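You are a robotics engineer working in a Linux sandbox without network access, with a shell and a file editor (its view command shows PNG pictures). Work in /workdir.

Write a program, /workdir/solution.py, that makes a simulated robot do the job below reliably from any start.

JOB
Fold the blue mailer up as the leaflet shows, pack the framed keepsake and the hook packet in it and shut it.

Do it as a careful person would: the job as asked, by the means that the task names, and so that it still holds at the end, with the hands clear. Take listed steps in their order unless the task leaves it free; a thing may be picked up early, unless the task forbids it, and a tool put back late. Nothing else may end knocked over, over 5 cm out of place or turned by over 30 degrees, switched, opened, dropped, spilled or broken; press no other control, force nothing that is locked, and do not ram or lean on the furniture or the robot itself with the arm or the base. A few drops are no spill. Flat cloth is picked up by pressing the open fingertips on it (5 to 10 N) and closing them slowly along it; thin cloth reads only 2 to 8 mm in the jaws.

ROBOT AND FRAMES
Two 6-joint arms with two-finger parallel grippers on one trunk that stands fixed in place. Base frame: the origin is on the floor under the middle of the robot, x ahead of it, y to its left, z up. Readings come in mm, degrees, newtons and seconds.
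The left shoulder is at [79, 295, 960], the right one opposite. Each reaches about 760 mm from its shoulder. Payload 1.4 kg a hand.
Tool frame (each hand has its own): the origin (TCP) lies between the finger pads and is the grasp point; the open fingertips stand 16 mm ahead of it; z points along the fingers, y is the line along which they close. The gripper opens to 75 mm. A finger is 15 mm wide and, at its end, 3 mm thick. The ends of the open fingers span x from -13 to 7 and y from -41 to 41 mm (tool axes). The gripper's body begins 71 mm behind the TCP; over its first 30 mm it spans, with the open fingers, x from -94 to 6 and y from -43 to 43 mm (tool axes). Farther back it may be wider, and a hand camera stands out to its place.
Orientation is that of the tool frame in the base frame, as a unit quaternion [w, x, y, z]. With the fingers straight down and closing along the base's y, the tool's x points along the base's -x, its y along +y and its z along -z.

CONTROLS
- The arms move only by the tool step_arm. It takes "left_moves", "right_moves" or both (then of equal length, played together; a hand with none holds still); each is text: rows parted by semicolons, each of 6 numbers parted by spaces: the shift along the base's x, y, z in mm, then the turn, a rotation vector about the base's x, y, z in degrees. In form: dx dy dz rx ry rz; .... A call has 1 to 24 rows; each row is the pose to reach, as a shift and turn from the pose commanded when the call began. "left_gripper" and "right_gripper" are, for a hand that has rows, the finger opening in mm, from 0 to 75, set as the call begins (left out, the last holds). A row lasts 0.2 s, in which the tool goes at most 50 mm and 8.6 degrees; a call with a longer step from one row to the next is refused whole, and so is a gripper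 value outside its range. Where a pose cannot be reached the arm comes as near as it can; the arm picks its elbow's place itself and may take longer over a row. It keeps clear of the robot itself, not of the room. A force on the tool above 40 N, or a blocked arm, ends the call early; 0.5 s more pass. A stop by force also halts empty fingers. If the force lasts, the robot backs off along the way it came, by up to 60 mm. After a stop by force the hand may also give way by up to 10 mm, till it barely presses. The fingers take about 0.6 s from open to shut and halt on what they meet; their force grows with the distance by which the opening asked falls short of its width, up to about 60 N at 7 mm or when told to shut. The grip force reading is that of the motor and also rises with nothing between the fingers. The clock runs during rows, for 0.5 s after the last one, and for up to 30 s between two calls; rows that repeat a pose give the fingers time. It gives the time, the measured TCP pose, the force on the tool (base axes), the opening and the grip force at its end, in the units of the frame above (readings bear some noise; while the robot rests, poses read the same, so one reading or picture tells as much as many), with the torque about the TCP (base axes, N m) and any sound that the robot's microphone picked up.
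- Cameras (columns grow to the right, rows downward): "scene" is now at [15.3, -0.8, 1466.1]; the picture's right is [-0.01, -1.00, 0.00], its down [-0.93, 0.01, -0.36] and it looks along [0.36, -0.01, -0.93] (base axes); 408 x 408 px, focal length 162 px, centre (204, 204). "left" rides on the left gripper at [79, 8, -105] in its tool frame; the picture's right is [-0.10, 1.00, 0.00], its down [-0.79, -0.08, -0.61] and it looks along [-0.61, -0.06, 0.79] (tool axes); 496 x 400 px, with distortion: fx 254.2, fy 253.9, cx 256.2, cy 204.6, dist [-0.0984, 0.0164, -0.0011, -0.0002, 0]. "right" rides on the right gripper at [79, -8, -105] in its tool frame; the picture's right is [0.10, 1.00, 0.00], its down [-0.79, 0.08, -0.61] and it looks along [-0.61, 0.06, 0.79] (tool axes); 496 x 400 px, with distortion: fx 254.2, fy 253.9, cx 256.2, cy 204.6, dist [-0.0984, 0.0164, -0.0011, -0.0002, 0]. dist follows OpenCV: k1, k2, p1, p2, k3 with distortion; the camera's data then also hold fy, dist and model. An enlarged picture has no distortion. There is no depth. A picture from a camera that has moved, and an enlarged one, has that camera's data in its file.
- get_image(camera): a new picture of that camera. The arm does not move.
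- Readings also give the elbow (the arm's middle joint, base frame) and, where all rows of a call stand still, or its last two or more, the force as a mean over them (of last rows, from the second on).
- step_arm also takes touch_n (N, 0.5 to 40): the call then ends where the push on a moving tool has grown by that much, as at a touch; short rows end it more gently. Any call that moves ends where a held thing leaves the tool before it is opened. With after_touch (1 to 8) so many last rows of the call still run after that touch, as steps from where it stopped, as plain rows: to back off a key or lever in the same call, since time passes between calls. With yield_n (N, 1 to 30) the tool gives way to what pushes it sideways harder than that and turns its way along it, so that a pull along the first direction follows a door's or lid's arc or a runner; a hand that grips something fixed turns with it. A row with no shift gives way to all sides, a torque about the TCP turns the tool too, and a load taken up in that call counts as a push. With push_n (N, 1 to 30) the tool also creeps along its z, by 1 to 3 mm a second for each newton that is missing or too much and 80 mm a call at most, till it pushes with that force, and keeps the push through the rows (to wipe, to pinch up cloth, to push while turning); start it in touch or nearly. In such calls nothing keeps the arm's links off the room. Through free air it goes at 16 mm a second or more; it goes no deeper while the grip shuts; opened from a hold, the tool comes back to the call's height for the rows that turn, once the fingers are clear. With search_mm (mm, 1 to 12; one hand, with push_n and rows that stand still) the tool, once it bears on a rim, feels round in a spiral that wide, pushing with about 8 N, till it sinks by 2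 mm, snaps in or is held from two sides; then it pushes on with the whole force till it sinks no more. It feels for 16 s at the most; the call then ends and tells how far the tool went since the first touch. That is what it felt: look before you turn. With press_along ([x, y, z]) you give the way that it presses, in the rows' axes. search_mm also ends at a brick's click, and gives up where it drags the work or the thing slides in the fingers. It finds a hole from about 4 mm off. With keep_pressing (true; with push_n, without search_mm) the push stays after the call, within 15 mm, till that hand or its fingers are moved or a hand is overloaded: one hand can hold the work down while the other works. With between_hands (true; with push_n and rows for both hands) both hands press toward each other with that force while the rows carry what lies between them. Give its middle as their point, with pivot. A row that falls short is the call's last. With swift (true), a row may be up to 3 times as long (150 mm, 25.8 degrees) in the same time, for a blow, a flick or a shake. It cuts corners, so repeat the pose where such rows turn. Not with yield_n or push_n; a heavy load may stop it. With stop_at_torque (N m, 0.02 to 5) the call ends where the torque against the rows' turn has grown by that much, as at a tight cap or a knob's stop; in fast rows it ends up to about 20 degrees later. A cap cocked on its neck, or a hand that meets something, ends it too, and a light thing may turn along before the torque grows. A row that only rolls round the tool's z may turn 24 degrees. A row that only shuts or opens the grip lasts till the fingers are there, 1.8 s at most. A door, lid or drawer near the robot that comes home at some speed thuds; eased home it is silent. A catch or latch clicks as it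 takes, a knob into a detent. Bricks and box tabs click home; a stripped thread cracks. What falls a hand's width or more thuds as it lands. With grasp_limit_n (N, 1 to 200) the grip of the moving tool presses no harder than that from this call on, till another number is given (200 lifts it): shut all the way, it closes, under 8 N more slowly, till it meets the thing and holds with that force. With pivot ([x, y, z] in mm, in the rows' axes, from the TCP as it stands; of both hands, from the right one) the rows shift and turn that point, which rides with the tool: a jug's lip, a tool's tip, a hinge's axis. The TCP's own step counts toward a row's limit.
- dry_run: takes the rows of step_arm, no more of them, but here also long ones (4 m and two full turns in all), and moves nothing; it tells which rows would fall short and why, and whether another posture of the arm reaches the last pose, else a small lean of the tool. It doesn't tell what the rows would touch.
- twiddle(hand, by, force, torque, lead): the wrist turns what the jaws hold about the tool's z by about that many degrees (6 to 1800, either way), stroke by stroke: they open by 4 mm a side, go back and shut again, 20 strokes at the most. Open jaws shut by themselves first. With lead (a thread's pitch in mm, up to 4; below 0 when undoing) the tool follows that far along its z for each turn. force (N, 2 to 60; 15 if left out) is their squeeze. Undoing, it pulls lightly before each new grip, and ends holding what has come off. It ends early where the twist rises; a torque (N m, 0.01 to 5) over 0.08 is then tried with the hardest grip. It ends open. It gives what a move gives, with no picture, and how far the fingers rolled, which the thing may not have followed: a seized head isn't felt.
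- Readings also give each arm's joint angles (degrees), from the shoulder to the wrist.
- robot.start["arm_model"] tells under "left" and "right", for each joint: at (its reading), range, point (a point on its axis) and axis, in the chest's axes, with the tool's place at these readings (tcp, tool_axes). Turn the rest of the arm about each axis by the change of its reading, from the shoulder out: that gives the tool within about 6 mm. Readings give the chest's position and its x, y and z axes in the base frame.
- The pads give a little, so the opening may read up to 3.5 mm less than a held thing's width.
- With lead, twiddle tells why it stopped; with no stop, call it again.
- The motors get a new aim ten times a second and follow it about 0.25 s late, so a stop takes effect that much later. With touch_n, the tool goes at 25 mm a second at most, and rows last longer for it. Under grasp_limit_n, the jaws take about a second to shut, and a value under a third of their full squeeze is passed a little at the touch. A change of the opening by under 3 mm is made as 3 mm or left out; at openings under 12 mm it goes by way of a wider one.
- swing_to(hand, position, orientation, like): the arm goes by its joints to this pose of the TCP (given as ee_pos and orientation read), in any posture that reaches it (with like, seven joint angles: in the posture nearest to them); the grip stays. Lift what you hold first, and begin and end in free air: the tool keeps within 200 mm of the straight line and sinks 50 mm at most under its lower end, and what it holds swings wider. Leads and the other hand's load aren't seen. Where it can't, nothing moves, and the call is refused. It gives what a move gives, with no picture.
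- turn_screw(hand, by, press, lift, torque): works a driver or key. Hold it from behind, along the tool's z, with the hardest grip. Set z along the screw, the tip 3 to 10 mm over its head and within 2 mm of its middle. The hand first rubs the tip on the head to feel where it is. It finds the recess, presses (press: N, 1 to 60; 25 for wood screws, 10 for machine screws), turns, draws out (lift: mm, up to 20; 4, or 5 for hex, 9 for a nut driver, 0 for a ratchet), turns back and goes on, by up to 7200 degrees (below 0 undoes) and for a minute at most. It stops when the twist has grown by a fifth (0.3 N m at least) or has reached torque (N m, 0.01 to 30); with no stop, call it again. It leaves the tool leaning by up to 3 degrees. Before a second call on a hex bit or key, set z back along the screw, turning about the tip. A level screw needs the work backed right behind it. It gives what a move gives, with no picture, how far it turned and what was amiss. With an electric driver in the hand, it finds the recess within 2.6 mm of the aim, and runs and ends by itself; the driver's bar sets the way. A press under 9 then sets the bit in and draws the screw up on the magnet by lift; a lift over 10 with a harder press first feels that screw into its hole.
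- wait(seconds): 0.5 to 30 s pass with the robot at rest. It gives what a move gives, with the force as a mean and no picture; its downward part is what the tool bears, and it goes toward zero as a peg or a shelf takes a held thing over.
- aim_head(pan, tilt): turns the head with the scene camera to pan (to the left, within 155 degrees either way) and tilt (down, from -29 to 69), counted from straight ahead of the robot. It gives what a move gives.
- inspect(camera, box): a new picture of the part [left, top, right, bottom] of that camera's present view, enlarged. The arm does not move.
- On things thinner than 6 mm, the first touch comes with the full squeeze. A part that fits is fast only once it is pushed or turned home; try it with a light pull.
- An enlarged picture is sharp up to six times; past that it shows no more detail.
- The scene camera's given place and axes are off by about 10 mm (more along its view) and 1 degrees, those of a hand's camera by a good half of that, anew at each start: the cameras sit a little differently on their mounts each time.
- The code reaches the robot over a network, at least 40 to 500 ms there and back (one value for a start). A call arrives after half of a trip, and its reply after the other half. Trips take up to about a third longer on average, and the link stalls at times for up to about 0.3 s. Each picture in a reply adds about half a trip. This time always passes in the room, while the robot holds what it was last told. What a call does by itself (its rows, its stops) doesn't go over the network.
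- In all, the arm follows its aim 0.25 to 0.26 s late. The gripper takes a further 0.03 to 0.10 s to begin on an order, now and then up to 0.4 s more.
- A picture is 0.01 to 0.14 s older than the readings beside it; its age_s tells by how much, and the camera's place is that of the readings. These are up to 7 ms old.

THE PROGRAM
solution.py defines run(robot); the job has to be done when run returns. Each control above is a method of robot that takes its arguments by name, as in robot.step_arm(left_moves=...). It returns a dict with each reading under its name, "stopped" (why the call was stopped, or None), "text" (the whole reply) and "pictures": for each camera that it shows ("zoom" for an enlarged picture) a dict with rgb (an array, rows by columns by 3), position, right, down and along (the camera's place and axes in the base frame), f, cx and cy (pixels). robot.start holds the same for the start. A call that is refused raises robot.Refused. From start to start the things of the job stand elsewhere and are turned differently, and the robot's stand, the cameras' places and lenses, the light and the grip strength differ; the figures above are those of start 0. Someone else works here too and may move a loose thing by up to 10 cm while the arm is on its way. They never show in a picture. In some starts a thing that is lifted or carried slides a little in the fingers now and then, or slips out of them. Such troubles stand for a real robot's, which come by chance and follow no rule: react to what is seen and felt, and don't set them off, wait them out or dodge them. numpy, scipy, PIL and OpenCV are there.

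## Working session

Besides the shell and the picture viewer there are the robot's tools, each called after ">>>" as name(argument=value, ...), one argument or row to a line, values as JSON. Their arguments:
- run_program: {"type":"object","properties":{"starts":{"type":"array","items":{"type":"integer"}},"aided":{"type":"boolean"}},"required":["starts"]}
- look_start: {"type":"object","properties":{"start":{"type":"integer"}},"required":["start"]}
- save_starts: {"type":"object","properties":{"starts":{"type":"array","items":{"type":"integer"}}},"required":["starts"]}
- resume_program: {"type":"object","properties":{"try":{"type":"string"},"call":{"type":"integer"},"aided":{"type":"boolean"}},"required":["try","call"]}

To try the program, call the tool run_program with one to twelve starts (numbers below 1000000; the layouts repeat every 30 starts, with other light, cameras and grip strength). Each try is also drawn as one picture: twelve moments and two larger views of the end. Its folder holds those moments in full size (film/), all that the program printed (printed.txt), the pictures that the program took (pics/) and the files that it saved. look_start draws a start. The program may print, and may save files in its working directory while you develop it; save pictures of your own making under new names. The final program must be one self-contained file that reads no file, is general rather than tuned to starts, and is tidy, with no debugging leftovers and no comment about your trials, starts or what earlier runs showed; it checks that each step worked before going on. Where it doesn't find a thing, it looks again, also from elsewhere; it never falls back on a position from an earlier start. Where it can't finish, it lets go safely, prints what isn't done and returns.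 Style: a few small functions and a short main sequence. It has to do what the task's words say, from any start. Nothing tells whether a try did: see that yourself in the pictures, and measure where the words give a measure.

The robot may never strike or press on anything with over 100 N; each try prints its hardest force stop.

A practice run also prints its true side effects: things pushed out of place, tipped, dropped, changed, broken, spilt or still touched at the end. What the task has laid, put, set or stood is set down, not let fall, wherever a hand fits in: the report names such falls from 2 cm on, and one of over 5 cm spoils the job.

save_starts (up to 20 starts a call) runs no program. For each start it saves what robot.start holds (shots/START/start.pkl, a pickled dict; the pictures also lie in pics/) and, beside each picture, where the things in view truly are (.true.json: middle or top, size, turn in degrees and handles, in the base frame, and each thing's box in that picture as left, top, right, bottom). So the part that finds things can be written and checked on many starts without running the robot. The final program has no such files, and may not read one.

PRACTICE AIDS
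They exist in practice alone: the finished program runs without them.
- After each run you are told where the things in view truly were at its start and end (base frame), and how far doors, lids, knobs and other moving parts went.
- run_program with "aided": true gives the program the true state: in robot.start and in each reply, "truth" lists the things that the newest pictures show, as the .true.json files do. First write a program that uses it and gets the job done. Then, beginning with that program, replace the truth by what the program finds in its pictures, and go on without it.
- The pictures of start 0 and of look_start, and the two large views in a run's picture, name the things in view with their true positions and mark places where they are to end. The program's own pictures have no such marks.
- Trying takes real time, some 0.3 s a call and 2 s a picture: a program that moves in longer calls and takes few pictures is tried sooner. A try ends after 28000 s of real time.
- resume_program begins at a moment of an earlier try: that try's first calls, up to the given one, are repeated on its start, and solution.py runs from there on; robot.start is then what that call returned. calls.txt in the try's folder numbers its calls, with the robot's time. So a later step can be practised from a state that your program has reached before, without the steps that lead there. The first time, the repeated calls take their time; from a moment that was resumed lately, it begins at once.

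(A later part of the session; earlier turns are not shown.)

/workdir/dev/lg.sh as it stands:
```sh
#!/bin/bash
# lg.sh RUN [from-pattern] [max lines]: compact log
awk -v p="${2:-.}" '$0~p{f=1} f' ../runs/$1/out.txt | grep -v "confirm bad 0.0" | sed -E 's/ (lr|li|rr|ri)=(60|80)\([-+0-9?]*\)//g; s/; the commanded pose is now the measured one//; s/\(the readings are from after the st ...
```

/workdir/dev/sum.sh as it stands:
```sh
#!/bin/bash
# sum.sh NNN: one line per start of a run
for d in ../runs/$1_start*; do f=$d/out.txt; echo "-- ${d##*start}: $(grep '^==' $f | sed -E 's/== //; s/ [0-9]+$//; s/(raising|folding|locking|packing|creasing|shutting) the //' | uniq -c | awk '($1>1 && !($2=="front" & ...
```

>>> run_program(
  starts=[122,123,124,127,133,134,136,139,140,142,145,147],
  aided=true,
)

```text
start 122: the program ran to its end; ended at 1463 s after 592 calls; force stops 0; side effects: none; picture: runs/051_start122/film.png
truly, at the start (base frame, mm): blue mailer middle [448.0, 174.0, 741.0], turned -86.0 degrees; framed keepsake middle [645.0, -199.0, 754.0], turned -60.0 degrees; blue mailer inside top [452.0, 174.0, 743.0], turned -86.0 degrees; hook packet middle [550.0, -244.0, 754.0], turned -69.0 degrees; blue mailer left inner wall middle [435.0, 375.0, 741.0], turned to 0.0 degrees (shut 90.0, open 0.0); blue mailer left wall top middle [438.0, 341.0, 741.0], turned to 0.0 degrees (shut 90.0, open 0.0); blue mailer left front ear middle [350.0, 295.0, 741.0], turned to -0.0 degrees (shut 90.0, open 0.0); blue mailer left outer wall middle [440.0, 308.0, 741.0], turned to 0.0 degrees (shut 90.0, open 0.0); blue mailer left back ear middle [531.0, 307.0, 741.0], turned to 0.0 degrees (shut 90.0, open 0.0); blue mailer front wall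 middle [357.0, 168.0, 741.0], turned to 0.0 degrees (shut 90.0, open 0.0); blue mailer left lid wing middle [624.0, 300.0, 741.0], turned to 0.0 degrees (shut 90.0, open 0.0)
truly, at the end (base frame, mm): blue mailer left wall top middle [385.0, 174.0, 803.0], turned to 80.1 degrees (shut 90.0, open 0.0); blue mailer left outer wall middle [385.0, 177.0, 772.0], turned to 89.6 degrees (shut 90.0, open 0.0); blue mailer left inner wall middle [385.0, 170.0, 774.0], turned to 99.1 degrees (shut 90.0, open 0.0); blue mailer left lid wing middle [386.0, 165.0, 778.0], turned to 92.2 degrees (shut 90.0, open 0.0)
truly, parts that move: blue mailer left inner wall turns from 90 (shut) to 0 (open) degrees: 0 at the start, 0 to 108.3 on the way, 99.1 at the end; blue mailer left wall top turns from 90 (shut) to 0 (open) degrees: 0 at the start, 0 to 99.5 on the way, 80.1 at the end; blue mailer left front ear turns from 90 (shut) to 0 (open) degrees: -0 at the start, -41.4 to 150.5 on the way, 89.5 at the end; blue mailer left outer wall turns from 90 (shut) to 0 (open) degrees: 0 at the start, 0 to 90.4 on the way, 89.6 at the end; blue mailer left back ear turns from 90 (shut) to 0 (open) degrees: 0 at the start, -18.9 to 148.8 on the way, 89.6 at the end; blue mailer front wall turns from 90 (shut) to 0 (open) degrees: 0 at the start, 0 to 150.3 on the way, 89.4 at the end; blue mailer left lid wing turns from 90 (shut) to 0 (open) degrees: 0 at the start, 0 to 155 on the way, 92.2 at the end; blue mailer back wall turns from 90 (shut) to 0 (open) degrees: -0 at the start, -0 to 144.3 on the way, 90.7 at the end

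start 123: the program ran to its end; ended at 1414 s after 578 calls; force stops 0; side effects: none; picture: runs/051_start123/film.png
truly, at the start (base frame, mm): blue mailer middle [344.0, 115.0, 741.0], turned -63.0 degrees; framed keepsake middle [397.0, -209.0, 754.0], turned 77.0 degrees; blue mailer inside top [348.0, 117.0, 743.0], turned -63.0 degrees; hook packet middle [497.0, -240.0, 754.0], turned 68.0 degrees; goods board middle [440.0, -222.0, 743.0], turned 73.0 degrees; blue mailer right inner wall middle [436.0, -64.0, 741.0], turned to 0.0 degrees (shut 90.0, open 0.0); blue mailer right front ear middle [322.0, -40.0, 741.0], turned to -0.0 degrees (shut 90.0, open 0.0); blue mailer front wall middle [263.0, 73.0, 741.0], turned to 0.0 degrees (shut 90.0, open 0.0); blue mailer right wall top middle [421.0, -34.0, 741.0], turned to 0.0 degrees (shut 90.0, open 0.0); blue mailer right outer wall middle [406.0, -4.0, 741.0], turned to 0.0 degrees (shut 90.0, open 0.0); blue mailer left front ear middle [206.0, 187.0, 741.0], turned to -0.0 degrees (shut 90.0, open 0.0); blue mailer left outer wall middle [283.0, 234.0, 741.0], turned to 0.0 degrees (shut 90.0, open 0.0); blue mailer left wall top middle [268.0, 265.0, 741.0], turned to 0.0 degrees (shut 90.0, open 0.0); blue mailer back wall middle [426.0, 157.0, 741.0], turned to -0.0 degrees (shut 90.0, open 0.0); blue mailer right back ear middle [483.0, 43.0, 741.0], turned to 0.0 degrees (shut 90.0, open 0.0); blue mailer left inner wall middle [253.0, 294.0, 741.0], turned to 0.0 degrees (shut 90.0, open 0.0)
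truly, at the end (base frame, mm): goods board middle [440.0, -222.0, 743.0], turned 73.0 degrees; blue mailer left wall top middle [388.0, 169.0, 803.0], turned to 80.1 degrees (shut 90.0, open 0.0); blue mailer left outer wall middle [388.0, 173.0, 772.0], turned to 89.6 degrees (shut 90.0, open 0.0); blue mailer left inner wall middle [388.0, 165.0, 774.0], turned to 99.1 degrees (shut 90.0, open 0.0); blue mailer left lid wing middle [389.0, 161.0, 778.0], turned to 89.0 degrees (shut 90.0, open 0.0)
truly, parts that move: blue mailer right inner wall turns from 90 (shut) to 0 (open) degrees: 0 at the start, 0 to 112 on the way, 98.9 at the end; blue mailer right front ear turns from 90 (shut) to 0 (open) degrees: -0 at the start, -27.9 to 143.7 on the way, 89.5 at the end; blue mailer front wall turns from 90 (shut) to 0 (open) degrees: 0 at the start, 0 to 146.9 on the way, 89.4 at the end; blue mailer right wall top turns from 90 (shut) to 0 (open) degrees: 0 at the start, 0 to 98.7 on the way, 80.3 at the end; blue mailer right outer wall turns from 90 (shut) to 0 (open) degrees: 0 at the start, 0 to 90.4 on the way, 89.6 at the end; blue mailer left front ear turns from 90 (shut) to 0 (open) degrees: -0 at the start, -27.9 to 149.1 on the way, 89.5 at the end; blue mailer left outer wall turns from 90 (shut) to 0 (open) degrees: 0 at the start, 0 to 90.4 on the way, 89.6 at the end; blue mailer left wall top turns from 90 (shut) to 0 (open) degrees: 0 at the start, 0 to 99.7 on the way, 80.1 at the end

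start 124: the program ran to its end; ended at 1157 s after 502 calls; force stops 0; side effects: none; picture: runs/051_start124/film.png
truly, at the start (base frame, mm): blue mailer middle [381.0, 49.0, 741.0], turned -83.0 degrees; framed keepsake middle [427.0, -342.0, 754.0], turned -140.0 degrees; blue mailer inside top [385.0, 49.0, 743.0], turned -83.0 degrees; hook packet middle [366.0, -256.0, 754.0], turned -149.0 degrees; blue mailer front wall middle [290.0, 37.0, 741.0], turned to 0.0 degrees (shut 90.0, open 0.0); goods board middle [401.0, -305.0, 743.0], turned -144.0 degrees; blue mailer right inner wall middle [406.0, -151.0, 741.0], turned to 0.0 degrees (shut 90.0, open 0.0); blue mailer left front ear middle [275.0, 164.0, 741.0], turned to -0.0 degrees (shut 90.0, open 0.0); blue mailer right front ear middle [307.0, -89.0, 741.0], turned to -0.0 degrees (shut 90.0, open 0.0); blue mailer right wall top middle [402.0, -118.0, 741.0], turned to 0.0 degrees (shut 90.0, open 0.0); blue mailer right outer wall middle [398.0, -84.0, 741.0], turned to 0.0 degrees (shut 90.0, open 0.0); blue mailer left outer wall middle [364.0, 182.0, 741.0], turned to 0.0 degrees (shut 90.0, open 0.0); blue mailer left wall top middle [360.0, 215.0, 741.0], turned to 0.0 degrees (shut 90.0, open 0.0); blue mailer back wall middle [473.0, 60.0, 741.0], turned to -0.0 degrees (shut 90.0, open 0.0); blue mailer left inner wall middle [356.0, 248.0, 741.0], turned to 0.0 degrees (shut 90.0, open 0.0); blue mailer right back ear middle [487.0, -66.0, 741.0], turned to 0.0 degrees (shut 90.0, open 0.0)
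truly, at the end (base frame, mm): blue mailer middle [396.0, 61.0, 741.0], turned -88.0 degrees; framed keepsake middle [404.0, 88.0, 751.0], turned -86.0 degrees; blue mailer inside top [400.0, 61.0, 743.0], turned -88.0 degrees; hook packet middle [408.0, 18.0, 751.0], turned -175.0 degrees; goods board middle [401.0, -305.0, 743.0], turned -144.0 degrees; blue mailer left lid wing middle [452.0, 177.0, 864.0], turned to 1.1 degrees (shut 90.0, open 0.0); blue mailer left wall top middle [392.0, 161.0, 803.0], turned to 80.5 degrees (shut 90.0, open 0.0); blue mailer left front ear middle [358.0, 159.0, 771.0], turned to 89.6 degrees (shut 90.0, open 0.0); blue mailer left outer wall middle [392.0, 164.0, 772.0], turned to 89.6 degrees (shut 90.0, open 0.0); blue mailer left inner wall middle [392.0, 157.0, 774.0], turned to 98.7 degrees (shut 90.0, open 0.0); blue mailer left back ear middle [426.0, 162.0, 771.0], turned to 89.6 degrees (shut 90.0, open 0.0)
truly, parts that move: blue mailer front wall turns from 90 (shut) to 0 (open) degrees: 0 at the start, 0 to 145.8 on the way, 90 at the end; blue mailer right inner wall turns from 90 (shut) to 0 (open) degrees: 0 at the start, 0 to 109.7 on the way, 98.7 at the end; blue mailer left front ear turns from 90 (shut) to 0 (open) degrees: -0 at the start, -26.3 to 143.7 on the way, 89.6 at the end; blue mailer right front ear turns from 90 (shut) to 0 (open) degrees: -0 at the start, -26.3 to 142.8 on the way, 89.6 at the end; blue mailer right wall top turns from 90 (shut) to 0 (open) degrees: 0 at the start, 0 to 98.4 on the way, 80.5 at the end; blue mailer right outer wall turns from 90 (shut) to 0 (open) degrees: 0 at the start, 0 to 90.4 on the way, 89.6 at the end; blue mailer left outer wall turns from 90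 (shut) to 0 (open) degrees: 0 at the start, 0 to 90.4 on the way, 89.6 at the end; blue mailer left wall top turns from 90 (shut) to 0 (open) degrees: 0 at the start, 0 to 99.7 on the way, 80.5 at the end

start 127: the program ran to its end; ended at 1218 s after 537 calls; force stops 0; side effects: none; picture: runs/051_start127/film.png
truly, at the start (base frame, mm): blue mailer middle [384.0, 87.0, 741.0], turned -97.0 degrees; framed keepsake middle [438.0, -250.0, 754.0], turned 37.0 degrees; blue mailer inside top [388.0, 87.0, 743.0], turned -97.0 degrees; hook packet middle [495.0, -339.0, 754.0], turned 28.0 degrees; blue mailer front wall middle [293.0, 98.0, 741.0], turned to 0.0 degrees (shut 90.0, open 0.0); blue mailer right front ear middle [278.0, -28.0, 741.0], turned to -0.0 degrees (shut 90.0, open 0.0); blue mailer right outer wall middle [367.0, -46.0, 741.0], turned to 0.0 degrees (shut 90.0, open 0.0); blue mailer left front ear middle [309.0, 225.0, 741.0], turned to -0.0 degrees (shut 90.0, open 0.0); blue mailer back wall middle [475.0, 76.0, 741.0], turned to -0.0 degrees (shut 90.0, open 0.0); blue mailer left outer wall middle [400.0, 220.0, 741.0], turned to 0.0 degrees (shut 90.0, open 0.0); blue mailer right wall top middle [363.0, -79.0, 741.0], turned to 0.0 degrees (shut 90.0, open 0.0); blue mailer right back ear middle [458.0, -50.0, 741.0], turned to 0.0 degrees (shut 90.0, open 0.0); blue mailer left wall top middle [404.0, 254.0, 741.0], turned to 0.0 degrees (shut 90.0, open 0.0); blue mailer right inner wall middle [359.0, -112.0, 741.0], turned to 0.0 degrees (shut 90.0, open 0.0); blue mailer left back ear middle [489.0, 203.0, 741.0], turned to 0.0 degrees (shut 90.0, open 0.0); blue mailer left inner wall middle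 [408.0, 287.0, 741.0], turned to 0.0 degrees (shut 90.0, open 0.0)
truly, at the end (base frame, mm): goods board middle [463.0, -288.0, 743.0], turned 33.0 degrees; blue mailer left wall top middle [391.0, 166.0, 803.0], turned to 80.2 degrees (shut 90.0, open 0.0); blue mailer left outer wall middle [391.0, 169.0, 772.0], turned to 89.6 degrees (shut 90.0, open 0.0); blue mailer left inner wall middle [391.0, 162.0, 774.0], turned to 99.0 degrees (shut 90.0, open 0.0); blue mailer left lid wing middle [392.0, 157.0, 778.0], turned to 93.5 degrees (shut 90.0, open 0.0)
truly, parts that move: blue mailer front wall turns from 90 (shut) to 0 (open) degrees: 0 at the start, 0 to 146.9 on the way, 89.4 at the end; blue mailer right front ear turns from 90 (shut) to 0 (open) degrees: -0 at the start, -27.9 to 144.9 on the way, 89.5 at the end; blue mailer right outer wall turns from 90 (shut) to 0 (open) degrees: 0 at the start, 0 to 90.4 on the way, 89.6 at the end; blue mailer left front ear turns from 90 (shut) to 0 (open) degrees: -0 at the start, -27.9 to 147.7 on the way, 89.5 at the end; blue mailer back wall turns from 90 (shut) to 0 (open) degrees: -0 at the start, -0.3 to 144.1 on the way, 90.7 at the end; blue mailer left outer wall turns from 90 (shut) to 0 (open) degrees: 0 at the start, 0 to 90.4 on the way, 89.6 at the end; blue mailer right wall top turns from 90 (shut) to 0 (open) degrees: 0 at the start, 0 to 98.8 on the way, 80.6 at the end; blue mailer right back ear turns from 90 (shut) to 0 (open) degrees: 0 at the start, -17.4 to 152 on the way, 89.6 at the end

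start 133: the program ran to its end; ended at 1271 s after 540 calls; force stops 2, the hardest at 40 N; side effects: none; picture: runs/051_start133/film.png
truly, at the start (base frame, mm): blue mailer middle [402.0, 137.0, 741.0], turned -71.0 degrees; framed keepsake middle [450.0, -352.0, 754.0], turned -137.0 degrees; blue mailer inside top [406.0, 138.0, 743.0], turned -71.0 degrees; hook packet middle [385.0, -270.0, 754.0], turned -146.0 degrees; blue mailer left inner wall middle [337.0, 327.0, 741.0], turned to 0.0 degrees (shut 90.0, open 0.0); blue mailer left wall top middle [348.0, 295.0, 741.0], turned to 0.0 degrees (shut 90.0, open 0.0); blue mailer left outer wall middle [359.0, 263.0, 741.0], turned to 0.0 degrees (shut 90.0, open 0.0); blue mailer left front ear middle [275.0, 228.0, 741.0], turned to -0.0 degrees (shut 90.0, open 0.0); blue mailer left back ear middle [447.0, 287.0, 741.0], turned to 0.0 degrees (shut 90.0, open 0.0); goods board middle [422.0, -317.0, 743.0], turned -141.0 degrees; blue mailer left lid wing middle [538.0, 305.0, 741.0], turned to 0.0 degrees (shut 90.0, open 0.0); blue mailer front wall middle [316.0, 107.0, 741.0], turned to 0.0 degrees (shut 90.0, open 0.0); blue mailer back wall middle [490.0, 167.0, 741.0], turned to -0.0 degrees (shut 90.0, open 0.0)
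truly, at the end (base frame, mm): goods board middle [422.0, -317.0, 743.0], turned -141.0 degrees; blue mailer left wall top middle [408.0, 169.0, 803.0], turned to 80.4 degrees (shut 90.0, open 0.0); blue mailer left outer wall middle [408.0, 172.0, 772.0], turned to 89.6 degrees (shut 90.0, open 0.0); blue mailer left inner wall middle [407.0, 165.0, 774.0], turned to 98.8 degrees (shut 90.0, open 0.0); blue mailer left lid wing middle [408.0, 160.0, 778.0], turned to 91.7 degrees (shut 90.0, open 0.0)
truly, parts that move: blue mailer left inner wall turns from 90 (shut) to 0 (open) degrees: 0 at the start, 0 to 107.4 on the way, 98.8 at the end; blue mailer left wall top turns from 90 (shut) to 0 (open) degrees: 0 at the start, 0 to 99.7 on the way, 80.4 at the end; blue mailer left outer wall turns from 90 (shut) to 0 (open) degrees: 0 at the start, 0 to 90.4 on the way, 89.6 at the end; blue mailer left front ear turns from 90 (shut) to 0 (open) degrees: -0 at the start, -26.4 to 148.5 on the way, 89.5 at the end; blue mailer left back ear turns from 90 (shut) to 0 (open) degrees: 0 at the start, -19.2 to 145.9 on the way, 89.6 at the end; blue mailer left lid wing turns from 90 (shut) to 0 (open) degrees: 0 at the start, 0 to 153.7 on the way, 91.7 at the end; blue mailer front wall turns from 90 (shut) to 0 (open) degrees: 0 at the start, 0 to 145.9 on the way, 89.4 at the end; blue mailer back wall turns from 90 (shut) to 0 (open) degrees: -0 at the start, -0.1 to 144.4 on the way, 90.7 at the end

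start 134: the program ran to its end; ended at 1457 s after 611 calls; force stops 0; side effects: none; picture: runs/051_start134/film.png
truly, at the start (base frame, mm): blue mailer middle [459.0, 122.0, 741.0], turned -127.0 degrees; framed keepsake middle [475.0, -233.0, 754.0], turned 18.0 degrees; blue mailer inside top [462.0, 120.0, 743.0], turned -127.0 degrees; hook packet middle [500.0, -335.0, 754.0], turned 9.0 degrees; blue mailer left front ear middle [463.0, 278.0, 741.0], turned to -0.0 degrees (shut 90.0, open 0.0); blue mailer left inner wall middle [580.0, 282.0, 741.0], turned to 0.0 degrees (shut 90.0, open 0.0); blue mailer front wall middle [385.0, 177.0, 741.0], turned to 0.0 degrees (shut 90.0, open 0.0); blue mailer left wall top middle [560.0, 256.0, 741.0], turned to 0.0 degrees (shut 90.0, open 0.0); blue mailer left outer wall middle [540.0, 229.0, 741.0], turned to 0.0 degrees (shut 90.0, open 0.0); goods board middle [485.0, -276.0, 743.0], turned 14.0 degrees
truly, at the end (base frame, mm): goods board middle [485.0, -276.0, 743.0], turned 14.0 degrees; blue mailer left wall top middle [415.0, 164.0, 803.0], turned to 80.6 degrees (shut 90.0, open 0.0); blue mailer left outer wall middle [415.0, 167.0, 772.0], turned to 89.6 degrees (shut 90.0, open 0.0); blue mailer left inner wall middle [415.0, 160.0, 774.0], turned to 98.6 degrees (shut 90.0, open 0.0); blue mailer left lid wing middle [415.0, 155.0, 778.0], turned to 90.8 degrees (shut 90.0, open 0.0)
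truly, parts that move: blue mailer left front ear turns from 90 (shut) to 0 (open) degrees: -0 at the start, -27.9 to 145.7 on the way, 89.5 at the end; blue mailer left inner wall turns from 90 (shut) to 0 (open) degrees: 0 at the start, 0 to 108.1 on the way, 98.6 at the end; blue mailer front wall turns from 90 (shut) to 0 (open) degrees: 0 at the start, 0 to 146.7 on the way, 89.4 at the end; blue mailer left wall top turns from 90 (shut) to 0 (open) degrees: 0 at the start, 0 to 99.5 on the way, 80.6 at the end; blue mailer left outer wall turns from 90 (shut) to 0 (open) degrees: 0 at the start, 0 to 90.4 on the way, 89.6 at the end; blue mailer left back ear turns from 90 (shut) to 0 (open) degrees: 0 at the start, -18.2 to 144.7 on the way, 89.6 at the end; blue mailer back wall turns from 90 (shut) to 0 (open) degrees: -0 at the start, -0.1 to 144 on the way, 90.7 at the end; blue mailer left lid wing turns from 90 (shut) to 0 (open) degrees: 0 at the start, 0 to 152.1 on the way, 90.8 at the end

start 136: the program ran to its end; ended at 1266 s after 563 calls; force stops 0; side effects: none; picture: runs/051_start136/film.png
truly, at the start (base frame, mm): blue mailer middle [424.0, 219.0, 741.0], turned -85.0 degrees; framed keepsake middle [601.0, -134.0, 754.0], turned 19.0 degrees; blue mailer inside top [428.0, 220.0, 743.0], turned -85.0 degrees; hook packet middle [629.0, -235.0, 754.0], turned 10.0 degrees; blue mailer front wall middle [333.0, 212.0, 741.0], turned to 0.0 degrees (shut 90.0, open 0.0); blue mailer right front ear middle [344.0, 85.0, 741.0], turned to -0.0 degrees (shut 90.0, open 0.0); blue mailer right outer wall middle [435.0, 86.0, 741.0], turned to 0.0 degrees (shut 90.0, open 0.0); blue mailer right wall top middle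 [437.0, 52.0, 741.0], turned to 0.0 degrees (shut 90.0, open 0.0); blue mailer left front ear middle [324.0, 339.0, 741.0], turned to -0.0 degrees (shut 90.0, open 0.0); blue mailer back wall middle [516.0, 227.0, 741.0], turned to -0.0 degrees (shut 90.0, open 0.0); blue mailer right inner wall middle [440.0, 19.0, 741.0], turned to 0.0 degrees (shut 90.0, open 0.0); blue mailer right back ear middle [525.0, 100.0, 741.0], turned to 0.0 degrees (shut 90.0, open 0.0); blue mailer left outer wall middle [413.0, 353.0, 741.0], turned to 0.0 degrees (shut 90.0, open 0.0); blue mailer left wall top middle [411.0, 387.0, 741.0], turned to 0.0 degrees (shut 90.0, open 0.0); blue mailer left back ear middle [504.0, 354.0, 741.0], turned to 0.0 degrees (shut 90.0, open 0.0); blue mailer left inner wall middle [408.0, 420.0, 741.0], turned to 0.0 degrees (shut 90.0, open 0.0)
truly, at the end (base frame, mm): blue mailer middle [397.0, 126.0, 803.0], turned -110.0 degrees; framed keepsake middle [498.0, -54.0, 752.0], turned 43.0 degrees; blue mailer inside top [399.0, 125.0, 799.0], turned -110.0 degrees; hook packet middle [630.0, -236.0, 754.0], turned 11.0 degrees; blue mailer right lid wing middle [477.0, -25.0, 743.0], turned to -1.5 degrees (shut 90.0, open 0.0); blue mailer right wall top middle [421.0, 11.0, 807.0], turned to 80.4 degrees (shut 90.0, open 0.0); blue mailer right front ear middle [389.0, 22.0, 839.0], turned to 89.6 degrees (shut 90.0, open 0.0); blue mailer right outer wall middle [391.0, 18.0, 805.0], turned to 89.6 degrees (shut 90.0, open 0.0); blue mailer right inner wall middle [395.0, 24.0, 805.0], turned to 98.9 degrees (shut 90.0, open 0.0); goods board middle [613.0, -178.0, 743.0], turned 16.0 degrees; blue mailer right back ear middle [393.0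, 21.0, 771.0], turned to 89.6 degrees (shut 90.0, open 0.0); blue mailer tuck flap middle [596.0, 54.0, 742.0], turned to 1.4 degrees (shut 90.0, open 0.0); blue mailer lid middle [515.0, 84.0, 744.0], turned to -6.2 degrees (shut 90.0, open 0.0); blue mailer front wall middle [422.0, 117.0, 866.0], turned to 90.0 degrees (shut 90.0, open 0.0); blue mailer back wall middle [430.0, 114.0, 744.0], turned to 90.4 degrees (shut 90.0, open 0.0); blue mailer left wall top middle [489.0, 199.0, 807.0], turned to 80.6 degrees (shut 90.0, open 0.0)
truly, parts that move: blue mailer front wall turns from 90 (shut) to 0 (open) degrees: 0 at the start, 0 to 144.7 on the way, 90 at the end; blue mailer right front ear turns from 90 (shut) to 0 (open) degrees: -0 at the start, -23.1 to 144.5 on the way, 89.6 at the end; blue mailer right outer wall turns from 90 (shut) to 0 (open) degrees: 0 at the start, 0 to 90.4 on the way, 89.6 at the end; blue mailer right wall top turns from 90 (shut) to 0 (open) degrees: 0 at the start, 0 to 98.6 on the way, 80.4 at the end; blue mailer left front ear turns from 90 (shut) to 0 (open) degrees: -0 at the start, -23.1 to 145 on the way, 89.6 at the end; blue mailer back wall turns from 90 (shut) to 0 (open) degrees: -0 at the start, -0 to 143.9 on the way, 90.4 at the end; blue mailer right inner wall turns from 90 (shut) to 0 (open) degrees: 0 at the start, 0 to 110.7 on the way, 98.9 at the end; blue mailer right back ear turns from 90 (shut) to 0 (open) degrees: 0 at the start, -17.6 to 150 on the way, 89.6 at the end

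start 139: the program ran to its end; ended at 1351 s after 579 calls; force stops 0; side effects: none; picture: runs/051_start139/film.png
truly, at the start (base frame, mm): blue mailer middle [424.0, 221.0, 741.0], turned -102.0 degrees; framed keepsake middle [529.0, -169.0, 754.0], turned -71.0 degrees; blue mailer inside top [428.0, 220.0, 743.0], turned -102.0 degrees; hook packet middle [428.0, -197.0, 754.0], turned -80.0 degrees; blue mailer front wall middle [334.0, 240.0, 741.0], turned to 0.0 degrees (shut 90.0, open 0.0); blue mailer right front ear middle [308.0, 116.0, 741.0], turned to -0.0 degrees (shut 90.0, open 0.0); blue mailer right outer wall middle [395.0, 90.0, 741.0], turned to 0.0 degrees (shut 90.0, open 0.0); blue mailer right wall top middle [388.0, 57.0, 741.0], turned to 0.0 degrees (shut 90.0, open 0.0); blue mailer right inner wall middle [381.0, 24.0, 741.0], turned to 0.0 degrees (shut 90.0, open 0.0); blue mailer back wall middle [514.0, 201.0, 741.0], turned to -0.0 degrees (shut 90.0, open 0.0); blue mailer right back ear middle [485.0, 77.0, 741.0], turned to 0.0 degrees (shut 90.0, open 0.0); blue mailer left front ear middle [362.0, 365.0, 741.0], turned to -0.0 degrees (shut 90.0, open 0.0); blue mailer left outer wall middle [452.0, 352.0, 741.0], turned to 0.0 degrees (shut 90.0, open 0.0); blue mailer left wall top middle [459.0, 385.0, 741.0], turned to 0.0 degrees (shut 90.0, open 0.0); blue mailer left back ear middle [539.0, 326.0, 741.0], turned to 0.0 degrees (shut 90.0, open 0.0); blue mailer right lid wing middle [579.0, 70.0, 741.0], turned to 0.0 degrees (shut 90.0, open 0.0)
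truly, at the end (base frame, mm): blue mailer middle [411.0, 48.0, 741.0], turned -91.0 degrees; framed keepsake middle [421.0, 79.0, 751.0], turned -89.0 degrees; blue mailer inside top [415.0, 48.0, 743.0], turned -91.0 degrees; hook packet middle [418.0, 6.0, 751.0], turned 180.0 degrees; blue mailer left lid wing middle [462.0, 160.0, 863.0], turned to 28.8 degrees (shut 90.0, open 0.0); blue mailer left wall top middle [412.0, 149.0, 803.0], turned to 81.0 degrees (shut 90.0, open 0.0); blue mailer left front ear middle [378.0, 149.0, 771.0], turned to 89.5 degrees (shut 90.0, open 0.0); blue mailer left outer wall middle [412.0, 152.0, 772.0], turned to 89.6 degrees (shut 90.0, open 0.0); blue mailer left inner wall middle [412.0, 145.0, 774.0], turned to 98.2 degrees (shut 90.0, open 0.0); goods board middle [486.0, -181.0, 743.0], turned -75.0 degrees
truly, parts that move: blue mailer front wall turns from 90 (shut) to 0 (open) degrees: 0 at the start, 0 to 146.8 on the way, 89.6 at the end; blue mailer right front ear turns from 90 (shut) to 0 (open) degrees: -0 at the start, -27.9 to 143 on the way, 89.5 at the end; blue mailer right outer wall turns from 90 (shut) to 0 (open) degrees: 0 at the start, 0 to 90.4 on the way, 89.6 at the end; blue mailer right wall top turns from 90 (shut) to 0 (open) degrees: 0 at the start, 0 to 98.3 on the way, 80.2 at the end; blue mailer right inner wall turns from 90 (shut) to 0 (open) degrees: 0 at the start, 0 to 110 on the way, 99 at the end; blue mailer back wall turns from 90 (shut) to 0 (open) degrees: -0 at the start, -0 to 143.7 on the way, 90.6 at the end; blue mailer right back ear turns from 90 (shut) to 0 (open) degrees: 0 at the start, -17.2 to 151.4 on the way, 89.6 at the end; blue mailer left front ear turns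 from 90 (shut) to 0 (open) degrees: -0 at the start, -27.9 to 147.2 on the way, 89.5 at the end

start 140: the program ran to its end; ended at 1367 s after 597 calls; force stops 0; side effects: none; picture: runs/051_start140/film.png
truly, at the start (base frame, mm): blue mailer middle [367.0, 147.0, 741.0], turned -87.0 degrees; framed keepsake middle [489.0, -318.0, 754.0], turned 166.0 degrees; blue mailer inside top [371.0, 147.0, 743.0], turned -87.0 degrees; hook packet middle [523.0, -218.0, 754.0], turned 157.0 degrees; blue mailer front wall middle [275.0, 142.0, 741.0], turned to 0.0 degrees (shut 90.0, open 0.0); blue mailer right front ear middle [283.0, 15.0, 741.0], turned to -0.0 degrees (shut 90.0, open 0.0); blue mailer right outer wall middle [374.0, 13.0, 741.0], turned to 0.0 degrees (shut 90.0, open 0.0); blue mailer right wall top middle [376.0, -20.0, 741.0], turned to 0.0 degrees (shut 90.0, open 0.0); blue mailer left front ear middle [269.0, 269.0, 741.0], turned to -0.0 degrees (shut 90.0, open 0.0); blue mailer right inner wall middle [378.0, -54.0, 741.0], turned to 0.0 degrees (shut 90.0, open 0.0); blue mailer back wall middle [459.0, 152.0, 741.0], turned to -0.0 degrees (shut 90.0, open 0.0); blue mailer left outer wall middle [359.0, 281.0, 741.0], turned to 0.0 degrees (shut 90.0, open 0.0); blue mailer right back ear middle [465.0, 25.0, 741.0], turned to 0.0 degrees (shut 90.0, open 0.0); blue mailer left wall top middle [357.0, 315.0, 741.0], turned to 0.0 degrees (shut 90.0, open 0.0); blue mailer left back ear middle [450.0, 279.0, 741.0], turned to 0.0 degrees (shut 90.0, open 0.0); blue mailer left inner wall middle [356.0, 348.0, 741.0], turned to 0.0 degrees (shut 90.0, open 0.0)
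truly, at the end (base frame, mm): blue mailer middle [397.0, 57.0, 741.0], turned -88.0 degrees; goods board middle [504.0, -275.0, 743.0], turned 162.0 degrees; blue mailer left wall top middle [393.0, 158.0, 803.0], turned to 80.6 degrees (shut 90.0, open 0.0); blue mailer left outer wall middle [393.0, 161.0, 772.0], turned to 89.6 degrees (shut 90.0, open 0.0); blue mailer left inner wall middle [393.0, 154.0, 774.0], turned to 98.7 degrees (shut 90.0, open 0.0); blue mailer left lid wing middle [394.0, 149.0, 778.0], turned to 91.3 degrees (shut 90.0, open 0.0)
truly, parts that move: blue mailer front wall turns from 90 (shut) to 0 (open) degrees: 0 at the start, 0 to 145.3 on the way, 89.4 at the end; blue mailer right front ear turns from 90 (shut) to 0 (open) degrees: -0 at the start, -24.7 to 144.6 on the way, 89.5 at the end; blue mailer right outer wall turns from 90 (shut) to 0 (open) degrees: 0 at the start, 0 to 90.4 on the way, 89.6 at the end; blue mailer right wall top turns from 90 (shut) to 0 (open) degrees: 0 at the start, 0 to 98.2 on the way, 80.7 at the end; blue mailer left front ear turns from 90 (shut) to 0 (open) degrees: -0 at the start, -24.7 to 148.2 on the way, 89.5 at the end; blue mailer right inner wall turns from 90 (shut) to 0 (open) degrees: 0 at the start, 0 to 110.1 on the way, 98.6 at the end; blue mailer back wall turns from 90 (shut) to 0 (open) degrees: -0 at the start, -0 to 144.4 on the way, 90.7 at the end; blue mailer left outer wall turns from 90 (shut) to 0 (open) degrees: 0 at the start, 0 to 90.4 on the way, 89.6 at the end

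start 142: the program ran to its end; ended at 1391 s after 566 calls; force stops 1, the hardest at 49 N; side effects: none; picture: runs/051_start142/film.png
truly, at the start (base frame, mm): blue mailer middle [414.0, 246.0, 741.0], turned -110.0 degrees; framed keepsake middle [422.0, -157.0, 754.0], turned 128.0 degrees; blue mailer inside top [418.0, 244.0, 743.0], turned -110.0 degrees; hook packet middle [510.0, -99.0, 754.0], turned 119.0 degrees; blue mailer front wall middle [328.0, 277.0, 741.0], turned to 0.0 degrees (shut 90.0, open 0.0); blue mailer right front ear middle [286.0, 157.0, 741.0], turned to -0.0 degrees (shut 90.0, open 0.0); blue mailer right outer wall middle [369.0, 120.0, 741.0], turned to 0.0 degrees (shut 90.0, open 0.0); blue mailer right wall top middle [357.0, 88.0, 741.0], turned to 0.0 degrees (shut 90.0, open 0.0); blue mailer left front ear middle [372.0, 396.0, 741.0], turned to -0.0 degrees (shut 90.0, open 0.0); blue mailer right inner wall middle [346.0, 57.0, 741.0], turned to 0.0 degrees (shut 90.0, open 0.0); blue mailer back wall middle [501.0, 214.0, 741.0], turned to -0.0 degrees (shut 90.0, open 0.0); blue mailer left outer wall middle [460.0, 372.0, 741.0], turned to 0.0 degrees (shut 90.0, open 0.0); blue mailer right back ear middle [456.0, 95.0, 741.0], turned to 0.0 degrees (shut 90.0, open 0.0); blue mailer left wall top middle [471.0, 404.0, 741.0], turned to 0.0 degrees (shut 90.0, open 0.0); blue mailer left back ear middle [543.0, 335.0, 741.0], turned to 0.0 degrees (shut 90.0, open 0.0); blue mailer left inner wall middle [483.0, 435.0, 741.0], turned to 0.0 degrees (shut 90.0, open 0.0)
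truly, at the end (base frame, mm): blue mailer middle [408.0, 105.0, 741.0], turned -89.0 degrees; blue mailer left wall top middle [405.0, 205.0, 803.0], turned to 81.6 degrees (shut 90.0, open 0.0); blue mailer left outer wall middle [405.0, 209.0, 772.0], turned to 89.6 degrees (shut 90.0, open 0.0); blue mailer left inner wall middle [405.0, 201.0, 773.0], turned to 97.7 degrees (shut 90.0, open 0.0); blue mailer left lid wing middle [406.0, 197.0, 778.0], turned to 89.0 degrees (shut 90.0, open 0.0); blue mailer front wall middle [346.0, 104.0, 772.0], turned to 89.4 degrees (shut 90.0, open 0.0); blue mailer tuck flap middle [349.0, 104.0, 771.0], turned to 88.2 degrees (shut 90.0, open 0.0); blue mailer lid middle [408.0, 105.0, 800.0], turned to 91.4 degrees (shut 90.0, open 0.0)
truly, parts that move: blue mailer front wall turns from 90 (shut) to 0 (open) degrees: 0 at the start, 0 to 144.7 on the way, 89.4 at the end; blue mailer right front ear turns from 90 (shut) to 0 (open) degrees: -0 at the start, -23.2 to 143.9 on the way, 89.5 at the end; blue mailer right outer wall turns from 90 (shut) to 0 (open) degrees: 0 at the start, 0 to 90.4 on the way, 89.6 at the end; blue mailer right wall top turns from 90 (shut) to 0 (open) degrees: 0 at the start, 0 to 97.8 on the way, 80.9 at the end; blue mailer left front ear turns from 90 (shut) to 0 (open) degrees: -0 at the start, -23.2 to 152.2 on the way, 89.5 at the end; blue mailer right inner wall turns from 90 (shut) to 0 (open) degrees: 0 at the start, 0 to 106.9 on the way, 98.3 at the end; blue mailer back wall turns from 90 (shut) to 0 (open) degrees: -0 at the start, -0 to 143.3 on the way, 90.8 at the end; blue mailer left outer wall turns from 90 (shut) to 0 (open) degrees: 0 at the start, 0 to 90.4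 on the way, 89.6 at the end

start 145: the program ran to its end; ended at 1707 s after 666 calls; force stops 1, the hardest at 69 N; side effects: none; picture: runs/051_start145/film.png
truly, at the start (base frame, mm): blue mailer middle [447.0, 157.0, 741.0], turned -83.0 degrees; framed keepsake middle [424.0, -161.0, 754.0], turned 90.0 degrees; blue mailer inside top [451.0, 157.0, 743.0], turned -83.0 degrees; hook packet middle [529.0, -169.0, 754.0], turned 81.0 degrees; blue mailer front wall middle [356.0, 145.0, 741.0], turned to 0.0 degrees (shut 90.0, open 0.0); blue mailer left front ear middle [341.0, 272.0, 741.0], turned to -0.0 degrees (shut 90.0, open 0.0); blue mailer left outer wall middle [430.0, 290.0, 741.0], turned to 0.0 degrees (shut 90.0, open 0.0); blue mailer right front ear middle [372.0, 19.0, 741.0], turned to -0.0 degrees (shut 90.0, open 0.0); blue mailer left wall top middle [426.0, 323.0, 741.0], turned to 0.0 degrees (shut 90.0, open 0.0); blue mailer left inner wall middle [422.0, 356.0, 741.0], turned to 0.0 degrees (shut 90.0, open 0.0); blue mailer right outer wall middle [463.0, 23.0, 741.0], turned to 0.0 degrees (shut 90.0, open 0.0); blue mailer back wall middle [538.0, 168.0, 741.0], turned to -0.0 degrees (shut 90.0, open 0.0); blue mailer left back ear middle [521.0, 294.0, 741.0], turned to 0.0 degrees (shut 90.0, open 0.0); blue mailer right wall top middle [467.0, -10.0, 741.0], turned to 0.0 degrees (shut 90.0, open 0.0); blue mailer right inner wall middle [471.0, -43.0, 741.0], turned to 0.0 degrees (shut 90.0, open 0.0); blue mailer right back ear middle [552.0, 41.0, 741.0], turned to 0.0 degrees (shut 90.0, open 0.0)
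truly, at the end (base frame, mm): blue mailer left wall top middle [409.0, 183.0, 803.0], turned to 80.6 degrees (shut 90.0, open 0.0); blue mailer left outer wall middle [409.0, 186.0, 772.0], turned to 89.6 degrees (shut 90.0, open 0.0); blue mailer left inner wall middle [409.0, 179.0, 774.0], turned to 98.7 degrees (shut 90.0, open 0.0); blue mailer left lid wing middle [409.0, 174.0, 778.0], turned to 92.2 degrees (shut 90.0, open 0.0); goods board middle [469.0, -165.0, 743.0], turned 86.0 degrees; blue mailer front wall middle [348.0, 82.0, 772.0], turned to 89.3 degrees (shut 90.0, open 0.0); blue mailer tuck flap middle [351.0, 82.0, 771.0], turned to 88.2 degrees (shut 90.0, open 0.0); blue mailer lid middle [410.0, 83.0, 800.0], turned to 91.4 degrees (shut 90.0, open 0.0)
truly, parts that move: blue mailer front wall turns from 90 (shut) to 0 (open) degrees: 0 at the start, 0 to 143.6 on the way, 89.3 at the end; blue mailer left front ear turns from 90 (shut) to 0 (open) degrees: -0 at the start, -20.2 to 150.4 on the way, 89.5 at the end; blue mailer left outer wall turns from 90 (shut) to 0 (open) degrees: 0 at the start, 0 to 90.4 on the way, 89.6 at the end; blue mailer right front ear turns from 90 (shut) to 0 (open) degrees: -0 at the start, -20.2 to 143 on the way, 89.5 at the end; blue mailer left wall top turns from 90 (shut) to 0 (open) degrees: 0 at the start, 0 to 99.7 on the way, 80.6 at the end; blue mailer left inner wall turns from 90 (shut) to 0 (open) degrees: 0 at the start, 0 to 107.8 on the way, 98.7 at the end; blue mailer right outer wall turns from 90 (shut) to 0 (open) degrees: 0 at the start, 0 to 90.4 on the way, 89.6 at the end; blue mailer back wall turns from 90 (shut) to 0 (open) degrees: -0 at the start, -0 to 143.6 on the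 way, 90.7 at the end

start 147: the program ran to its end; ended at 1343 s after 619 calls; force stops 0; side effects: none; picture: runs/051_start147/film.png
truly, at the start (base frame, mm): blue mailer middle [363.0, 113.0, 741.0], turned -93.0 degrees; framed keepsake middle [374.0, -257.0, 754.0], turned -57.0 degrees; blue mailer inside top [367.0, 113.0, 743.0], turned -93.0 degrees; hook packet middle [282.0, -308.0, 754.0], turned -66.0 degrees; goods board middle [335.0, -279.0, 743.0], turned -61.0 degrees; blue mailer front wall middle [272.0, 118.0, 741.0], turned to 0.0 degrees (shut 90.0, open 0.0); blue mailer right outer wall middle [357.0, -20.0, 741.0], turned to 0.0 degrees (shut 90.0, open 0.0); blue mailer right front ear middle [266.0, -9.0, 741.0], turned to -0.0 degrees (shut 90.0, open 0.0); blue mailer right wall top middle [355.0, -54.0, 741.0], turned to 0.0 degrees (shut 90.0, open 0.0); blue mailer back wall middle [455.0, 109.0, 741.0], turned to -0.0 degrees (shut 90.0, open 0.0); blue mailer right inner wall middle [353.0, -88.0, 741.0], turned to 0.0 degrees (shut 90.0, open 0.0); blue mailer right back ear middle [447.0, -18.0, 741.0], turned to 0.0 degrees (shut 90.0, open 0.0); blue mailer left front ear middle [279.0, 245.0, 741.0], turned to -0.0 degrees (shut 90.0, open 0.0); blue mailer left outer wall middle [370.0, 247.0, 741.0], turned to 0.0 degrees (shut 90.0, open 0.0); blue mailer left back ear middle [460.0, 236.0, 741.0], turned to 0.0 degrees (shut 90.0, open 0.0); blue mailer left wall top middle [372.0, 281.0, 741.0], turned to 0.0 degrees (shut 90.0, open 0.0)
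truly, at the end (base frame, mm): blue mailer middle [393.0, 43.0, 741.0], turned -93.0 degrees; framed keepsake middle [401.0, 76.0, 751.0], turned -91.0 degrees; blue mailer inside top [397.0, 42.0, 743.0], turned -93.0 degrees; hook packet middle [398.0, 4.0, 751.0], turned -2.0 degrees; goods board middle [335.0, -279.0, 743.0], turned -61.0 degrees; blue mailer left lid wing middle [452.0, 151.0, 864.0], turned to 27.8 degrees (shut 90.0, open 0.0); blue mailer left wall top middle [399.0, 143.0, 803.0], turned to 80.9 degrees (shut 90.0, open 0.0); blue mailer left front ear middle [365.0, 144.0, 771.0], turned to 89.5 degrees (shut 90.0, open 0.0); blue mailer left outer wall middle [399.0, 146.0, 772.0], turned to 89.6 degrees (shut 90.0, open 0.0); blue mailer left inner wall middle [398.0, 139.0, 774.0], turned to 98.4 degrees (shut 90.0, open 0.0); blue mailer left back ear middle [433.0, 141.0, 771.0], turned to 89.5 degrees (shut 90.0, open 0.0)
truly, parts that move: blue mailer front wall turns from 90 (shut) to 0 (open) degrees: 0 at the start, 0 to 143 on the way, 89.8 at the end; blue mailer right outer wall turns from 90 (shut) to 0 (open) degrees: 0 at the start, 0 to 90.4 on the way, 89.6 at the end; blue mailer right front ear turns from 90 (shut) to 0 (open) degrees: -0 at the start, -18.5 to 144.6 on the way, 89.5 at the end; blue mailer right wall top turns from 90 (shut) to 0 (open) degrees: 0 at the start, 0 to 98.4 on the way, 80.5 at the end; blue mailer back wall turns from 90 (shut) to 0 (open) degrees: -0 at the start, -0.1 to 144.1 on the way, 89.6 at the end; blue mailer right inner wall turns from 90 (shut) to 0 (open) degrees: 0 at the start, 0 to 111.2 on the way, 98.7 at the end; blue mailer right back ear turns from 90 (shut) to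 0 (open) degrees: 0 at the start, -17 to 148.5 on the way, 89.5 at the end; blue mailer left front ear turns from 90 (shut) to 0 (open) degrees: -0 at the start, -18.5 to 147.6 on the way, 89.5 at the end
```

```bash
cd /workdir/dev; ./sum.sh 051; for s in 124 139 147; do echo "--- $s"; ./lg.sh 051_start$s "right wing" 24 200 | sed -E 's/ F\[[^]]*\]//g' | grep -v "^#[0-9]* confirm"; done
```

```text
-- 122:  2 side walls;    L=91 T=88 lw=92 rw=89
-- 123:    L=91 T=88 lw=89 rw=92
-- 124:  4 right wing in;  The job is not done; it failed at: folding the right wing in;  rw=31
-- 127:  5 goods;  framed keepsake slipped out of the fingers;hook packet is no longer where it was;  L=92 T=88 lw=94 rw=89
-- 133:  3 front wall;    L=92 T=88 lw=92 rw=90
-- 134:    L=92 T=88 lw=91 rw=90
-- 136:  3 front wall;  framed keepsake is no longer where it was;mailer is no longer where it was;left hand did not get hold of the card;left hand did not get hold of the card;The job is not done; it failed at: keeping sight of the mailer; 
-- 139:  4 left wing in;  The job is not done; it failed at: folding the left wing in;  lw=29 rw=92
-- 140:  3 front wall;    L=91 T=88 lw=91 rw=91
-- 142:  3 front wall;    L=91 T=88 lw=89 rw=95
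-- 145:  4 goods; 4 left wing in;  hook packet is no longer where it was;  L=91 T=88 lw=92 rw=91
-- 147:  4 front wall; 4 left wing in;  The job is not done; it failed at: folding the left wing in;  lw=28 rw=93
--- 124
== folding the right wing in 370
#377 pinch 2.7 | d(-2 1 0) | l [-62.7 39.1 41.5] e[-0.5 -0.5 -0.4] o3
#378 look bad 0.000 at [395 62 2] moved [-0.1 0. 0.5] err [1.8 -1.1 0.2] | 
#393 held | d(-3 12 3) F=91 B=91? L=4 rw=42 | r [66.4 -75.9 115.3] e[11.1 -15.7 -6.7] o17 | l [-65.8 46.6 41.5] e[-4. 6.6 -0.4] o3
#399 look bad 0.000 at [385 58 0] moved [-10.4 -3.1 -1.6] err [2.6 -0.6 -0.4] | L=4(+2?) T=-3(+1?) rw=41(+0?)
== folding the right wing in 399
#406 pinch 2.7 | d(-2 1 0) L=1 | l [-62.9 38.7 41.9] e[-0.7 -0.9 0.] o3
#407 look bad 0.000 at [386 58 -1] moved [1.5 -0.2 -0.5] err [3. -0.8 -0.9] | 
#423 held | d(-4 2 1) L=-1 rw=24 | r [51.2 -61.5 120.4] e[1.2 -1.2 -0.1] o17 | l [-66.6 38.6 41.7] e[-2.6 -0.6 -0.2] o3
#429 look bad 0.002 at [384 59 1] moved [-2.3 1.3 1.3] err [1.7 -0.5 0.4] | L=1(+2?) T=-3(-2?) rw=32(+0?)
== folding the right wing in 429
#436 pinch 2.7 | d(-2 1 1) rw=31? | l [-61.5 40.3 42.] e[0.7 0.7 0.] o3
#437 look bad 0.000 at [385 59 1] moved [0.5 0.2 0.] err [2.2 -1.2 -0.6] | 
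#453 held | d(-4 2 1) rw=21 | r [52.7 -63.5 120.7] e[-0.5 -3.2 -0.7] o16 | l [-63.7 40.8 41.6] e[-1. 1.4 -0.3] o3
#459 look bad 0.002 at [383 61 2] moved [-1.6 1.7 0.7] err [2.6 -0.5 0.1] | L=1(+1?) T=-3(-2?) rw=32(+1?)
position [383. 61.2 1.5] -> [396. 56. 0.] edge 242
#465 pinch 2.7 | rw=31? | l [-62.3 37.5 41.7] e[-0.1 -1.7 0.8] o3
#470 look bad 0.001 at [391 55 0] moved [-5.2 -0.7 0.3] err [2.3 -1.5 -0.1] | 
== folding the right wing in 470
#477 pinch 2.7 | | l [-62.9 38.6 41.7] e[-0.7 -0.9 -0.2] o3
#478 look bad 0.000 at [391 55 0] moved [0.5 -0.3 0.1] err [1.9 -1.7 -0.] | 
 STOP 492 stopped in row 3 (right hand): the held thing left the tool
#496 held | d(-3 3 1) rw=22 | r [52.9 -61.8 120.7] e[-0.3 -1.5 -0.7] o15 | l [-64.4 39.8 42.1] e[-1.8 -0.2 0.1] o3
--- 139
== folding the right wing in 409
#416 pinch 2.5 | d(-3 -1 -1) | l [-62.2 39.3 42.4] e[0. -0.3 0.4] o2
#417 look bad 0.000 at [403 61 1] moved [2.1 -0. -0.3] err [4.8 1.4 0.4] | 
#433 held | d(-4 0 2) B=91? rw=154 | r [53.9 -63.4 121.8] e[-1.1 -3.1 -0.1] o16 | l [-64.9 39. 42.7] e[-0.4 -0.3 0.7] o2
#439 look bad 0.003 at [404 63 3] moved [0.9 2.1 1.8] err [4.9 1.7 0.3] | L=0(+1?) T=0(+0?) rw=92(+1?)
== folding the left wing in 439
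#447 pinch 2.5 | d(-3 -2 0) rw=92 | r [-62.4 -40.4 41.8] e[-0.2 -0.8 -0.2] o2
#448 look bad 0.001 at [406 63 3] moved [2.1 0.1 0.4] err [5. 1.9 0.7] | 
#465 held | d(-7 -13 -3) F=91 L=4 lw=38 | l [64.6 75.4 119.] e[10.4 15.1 -2.6] o17 | r [-69.4 -48.3 41.6] e[-4.8 -9. -0.3] o2
#471 look bad 0.003 at [396 63 4] moved [-9.6 0.5 1.3] err [5.5 0.9 -0.] | L=3(+2?) T=-2(-1?) lw=39(+1)
position [396.4 63.2 4.2] -> [400. 56. 0.] edge 292
#477 pinch 2.5 | d(-3 -1 0) L=1 | l [-62.9 38.5 41.7] e[-0.7 -0.7 0.7] o2
#482 look bad 0.003 at [401 58 1] moved [1.1 1.8 0.5] err [4.8 1.4 0.2] | 
== folding the left wing in 482
#490 pinch 2.5 | d(-4 -1 0) F=90 | r [-62.8 -39.4 41.9] e[-0.6 0.1 0.] o2
#491 look bad 0.004 at [404 58 2] moved [3.4 0.1 1.2] err [7.2 1.6 1.4] | 
#508 held | d(-6 -2 -1) lw=23 | l [51.7 63.2 122.1] e[0.7 2.9 1.2] o17 | r [-66.7 -38.7 41.9] e[-0.3 -0.4 0.] o2
#514 look bad 0.004 at [403 57 0] moved [-1.3 -1.2 -1.3] err [4.9 1.3 0.1] | L=1(+1?) T=-1(+0?) lw=30(+1)
== folding the left wing in 514
#521 pinch 2.5 | d(-3 -1 0) lw=29? | r [-63.6 -39.8 42.4] e[-1.4 -0.3 0.5] o2
--- 147
== folding the right wing in 446
#453 pinch 2.5 | d(-3 -1 1) | l [-63.6 39.1 42.1] e[-1.4 -0.5 0.2] o2
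#454 look bad 0.000 at [397 60 1] moved [-0. -0.1 0.3] err [3.3 0.8 -0.2] | 
#469 held | d(-3 0 1) B=91? rbe=90 rw=156 | r [53.8 -64.1 121.2] e[-0.6 -3.8 -0.5] o16 | l [-63.7 38.9 42.2] e[-1.7 -1.1 0.3] o2
#475 look bad 0.001 at [397 60 3] moved [-0.2 0.5 1.5] err [3.3 1.3 0.3] | L=1(+1?) T=-1(-1?) rw=93(+0?)
== folding the left wing in 475
#483 pinch 2.7 | d(-2 -1 0) rw=93 | r [-63.4 -40.9 40.9] e[-1.2 -1.4 -1.1] o3
#484 look bad 0.002 at [397 60 3] moved [0.7 -0.4 0.] err [3. 0.9 0.3] | 
#502 held | d(-12 -8 -1) F=91 L=6 lw=37 | l [58.9 67.2 121.4] e[5.5 6.9 -0.1] o17 | r [-73.2 -46.4 40.7] e[-10.2 -7.3 -1.2] o3
#509 look bad 0.002 at [383 66 4] moved [-14.4 7.3 1.5] err [3.6 0.6 -0.2] | L=3(+2?) T=-1(+4?) lw=39(+2)
position [382.6 66.2 4.1] -> [396. 56. 0.] edge 196
#515 pinch 2.7 | d(-6 0 0) L=1 | l [-64.3 39.8 39.9] e[-2.1 0.6 -1.1] o3
#520 look bad 0.003 at [393 56 0] moved [-2.7 0.2 0.2] err [3.7 0.4 -0.] | 
== folding the left wing in 520
#527 pinch 2.5 | d(-4 -1 0) F=90 | r [-64.3 -39.9 39.2] e[-2.1 -0.4 -2.7] o2
#528 look bad 0.002 at [394 56 1] moved [0.4 -0.4 0.4] err [4.1 1. 0.4] | 
#544 held | d(-5 -2 0) lw=23 | l [50.9 63. 122.5] e[-0.1 2.7 1.7] o17 | r [-66.2 -40.4 39.1] e[-3.3 -1.7 -2.8] o2
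#551 look bad 0.003 at [392 54 0] moved [-2.2 -1.4 -0.7] err [2.9 0.6 -0.3] | L=0(+1?) T=-1(+0?) lw=29(+1)
== folding the left wing in 551
#558 pinch 2.7 | d(-3 -1 0) lw=28? | r [-63.4 -40. 41.4] e[-1.2 -0.4 -0.5] o3
```

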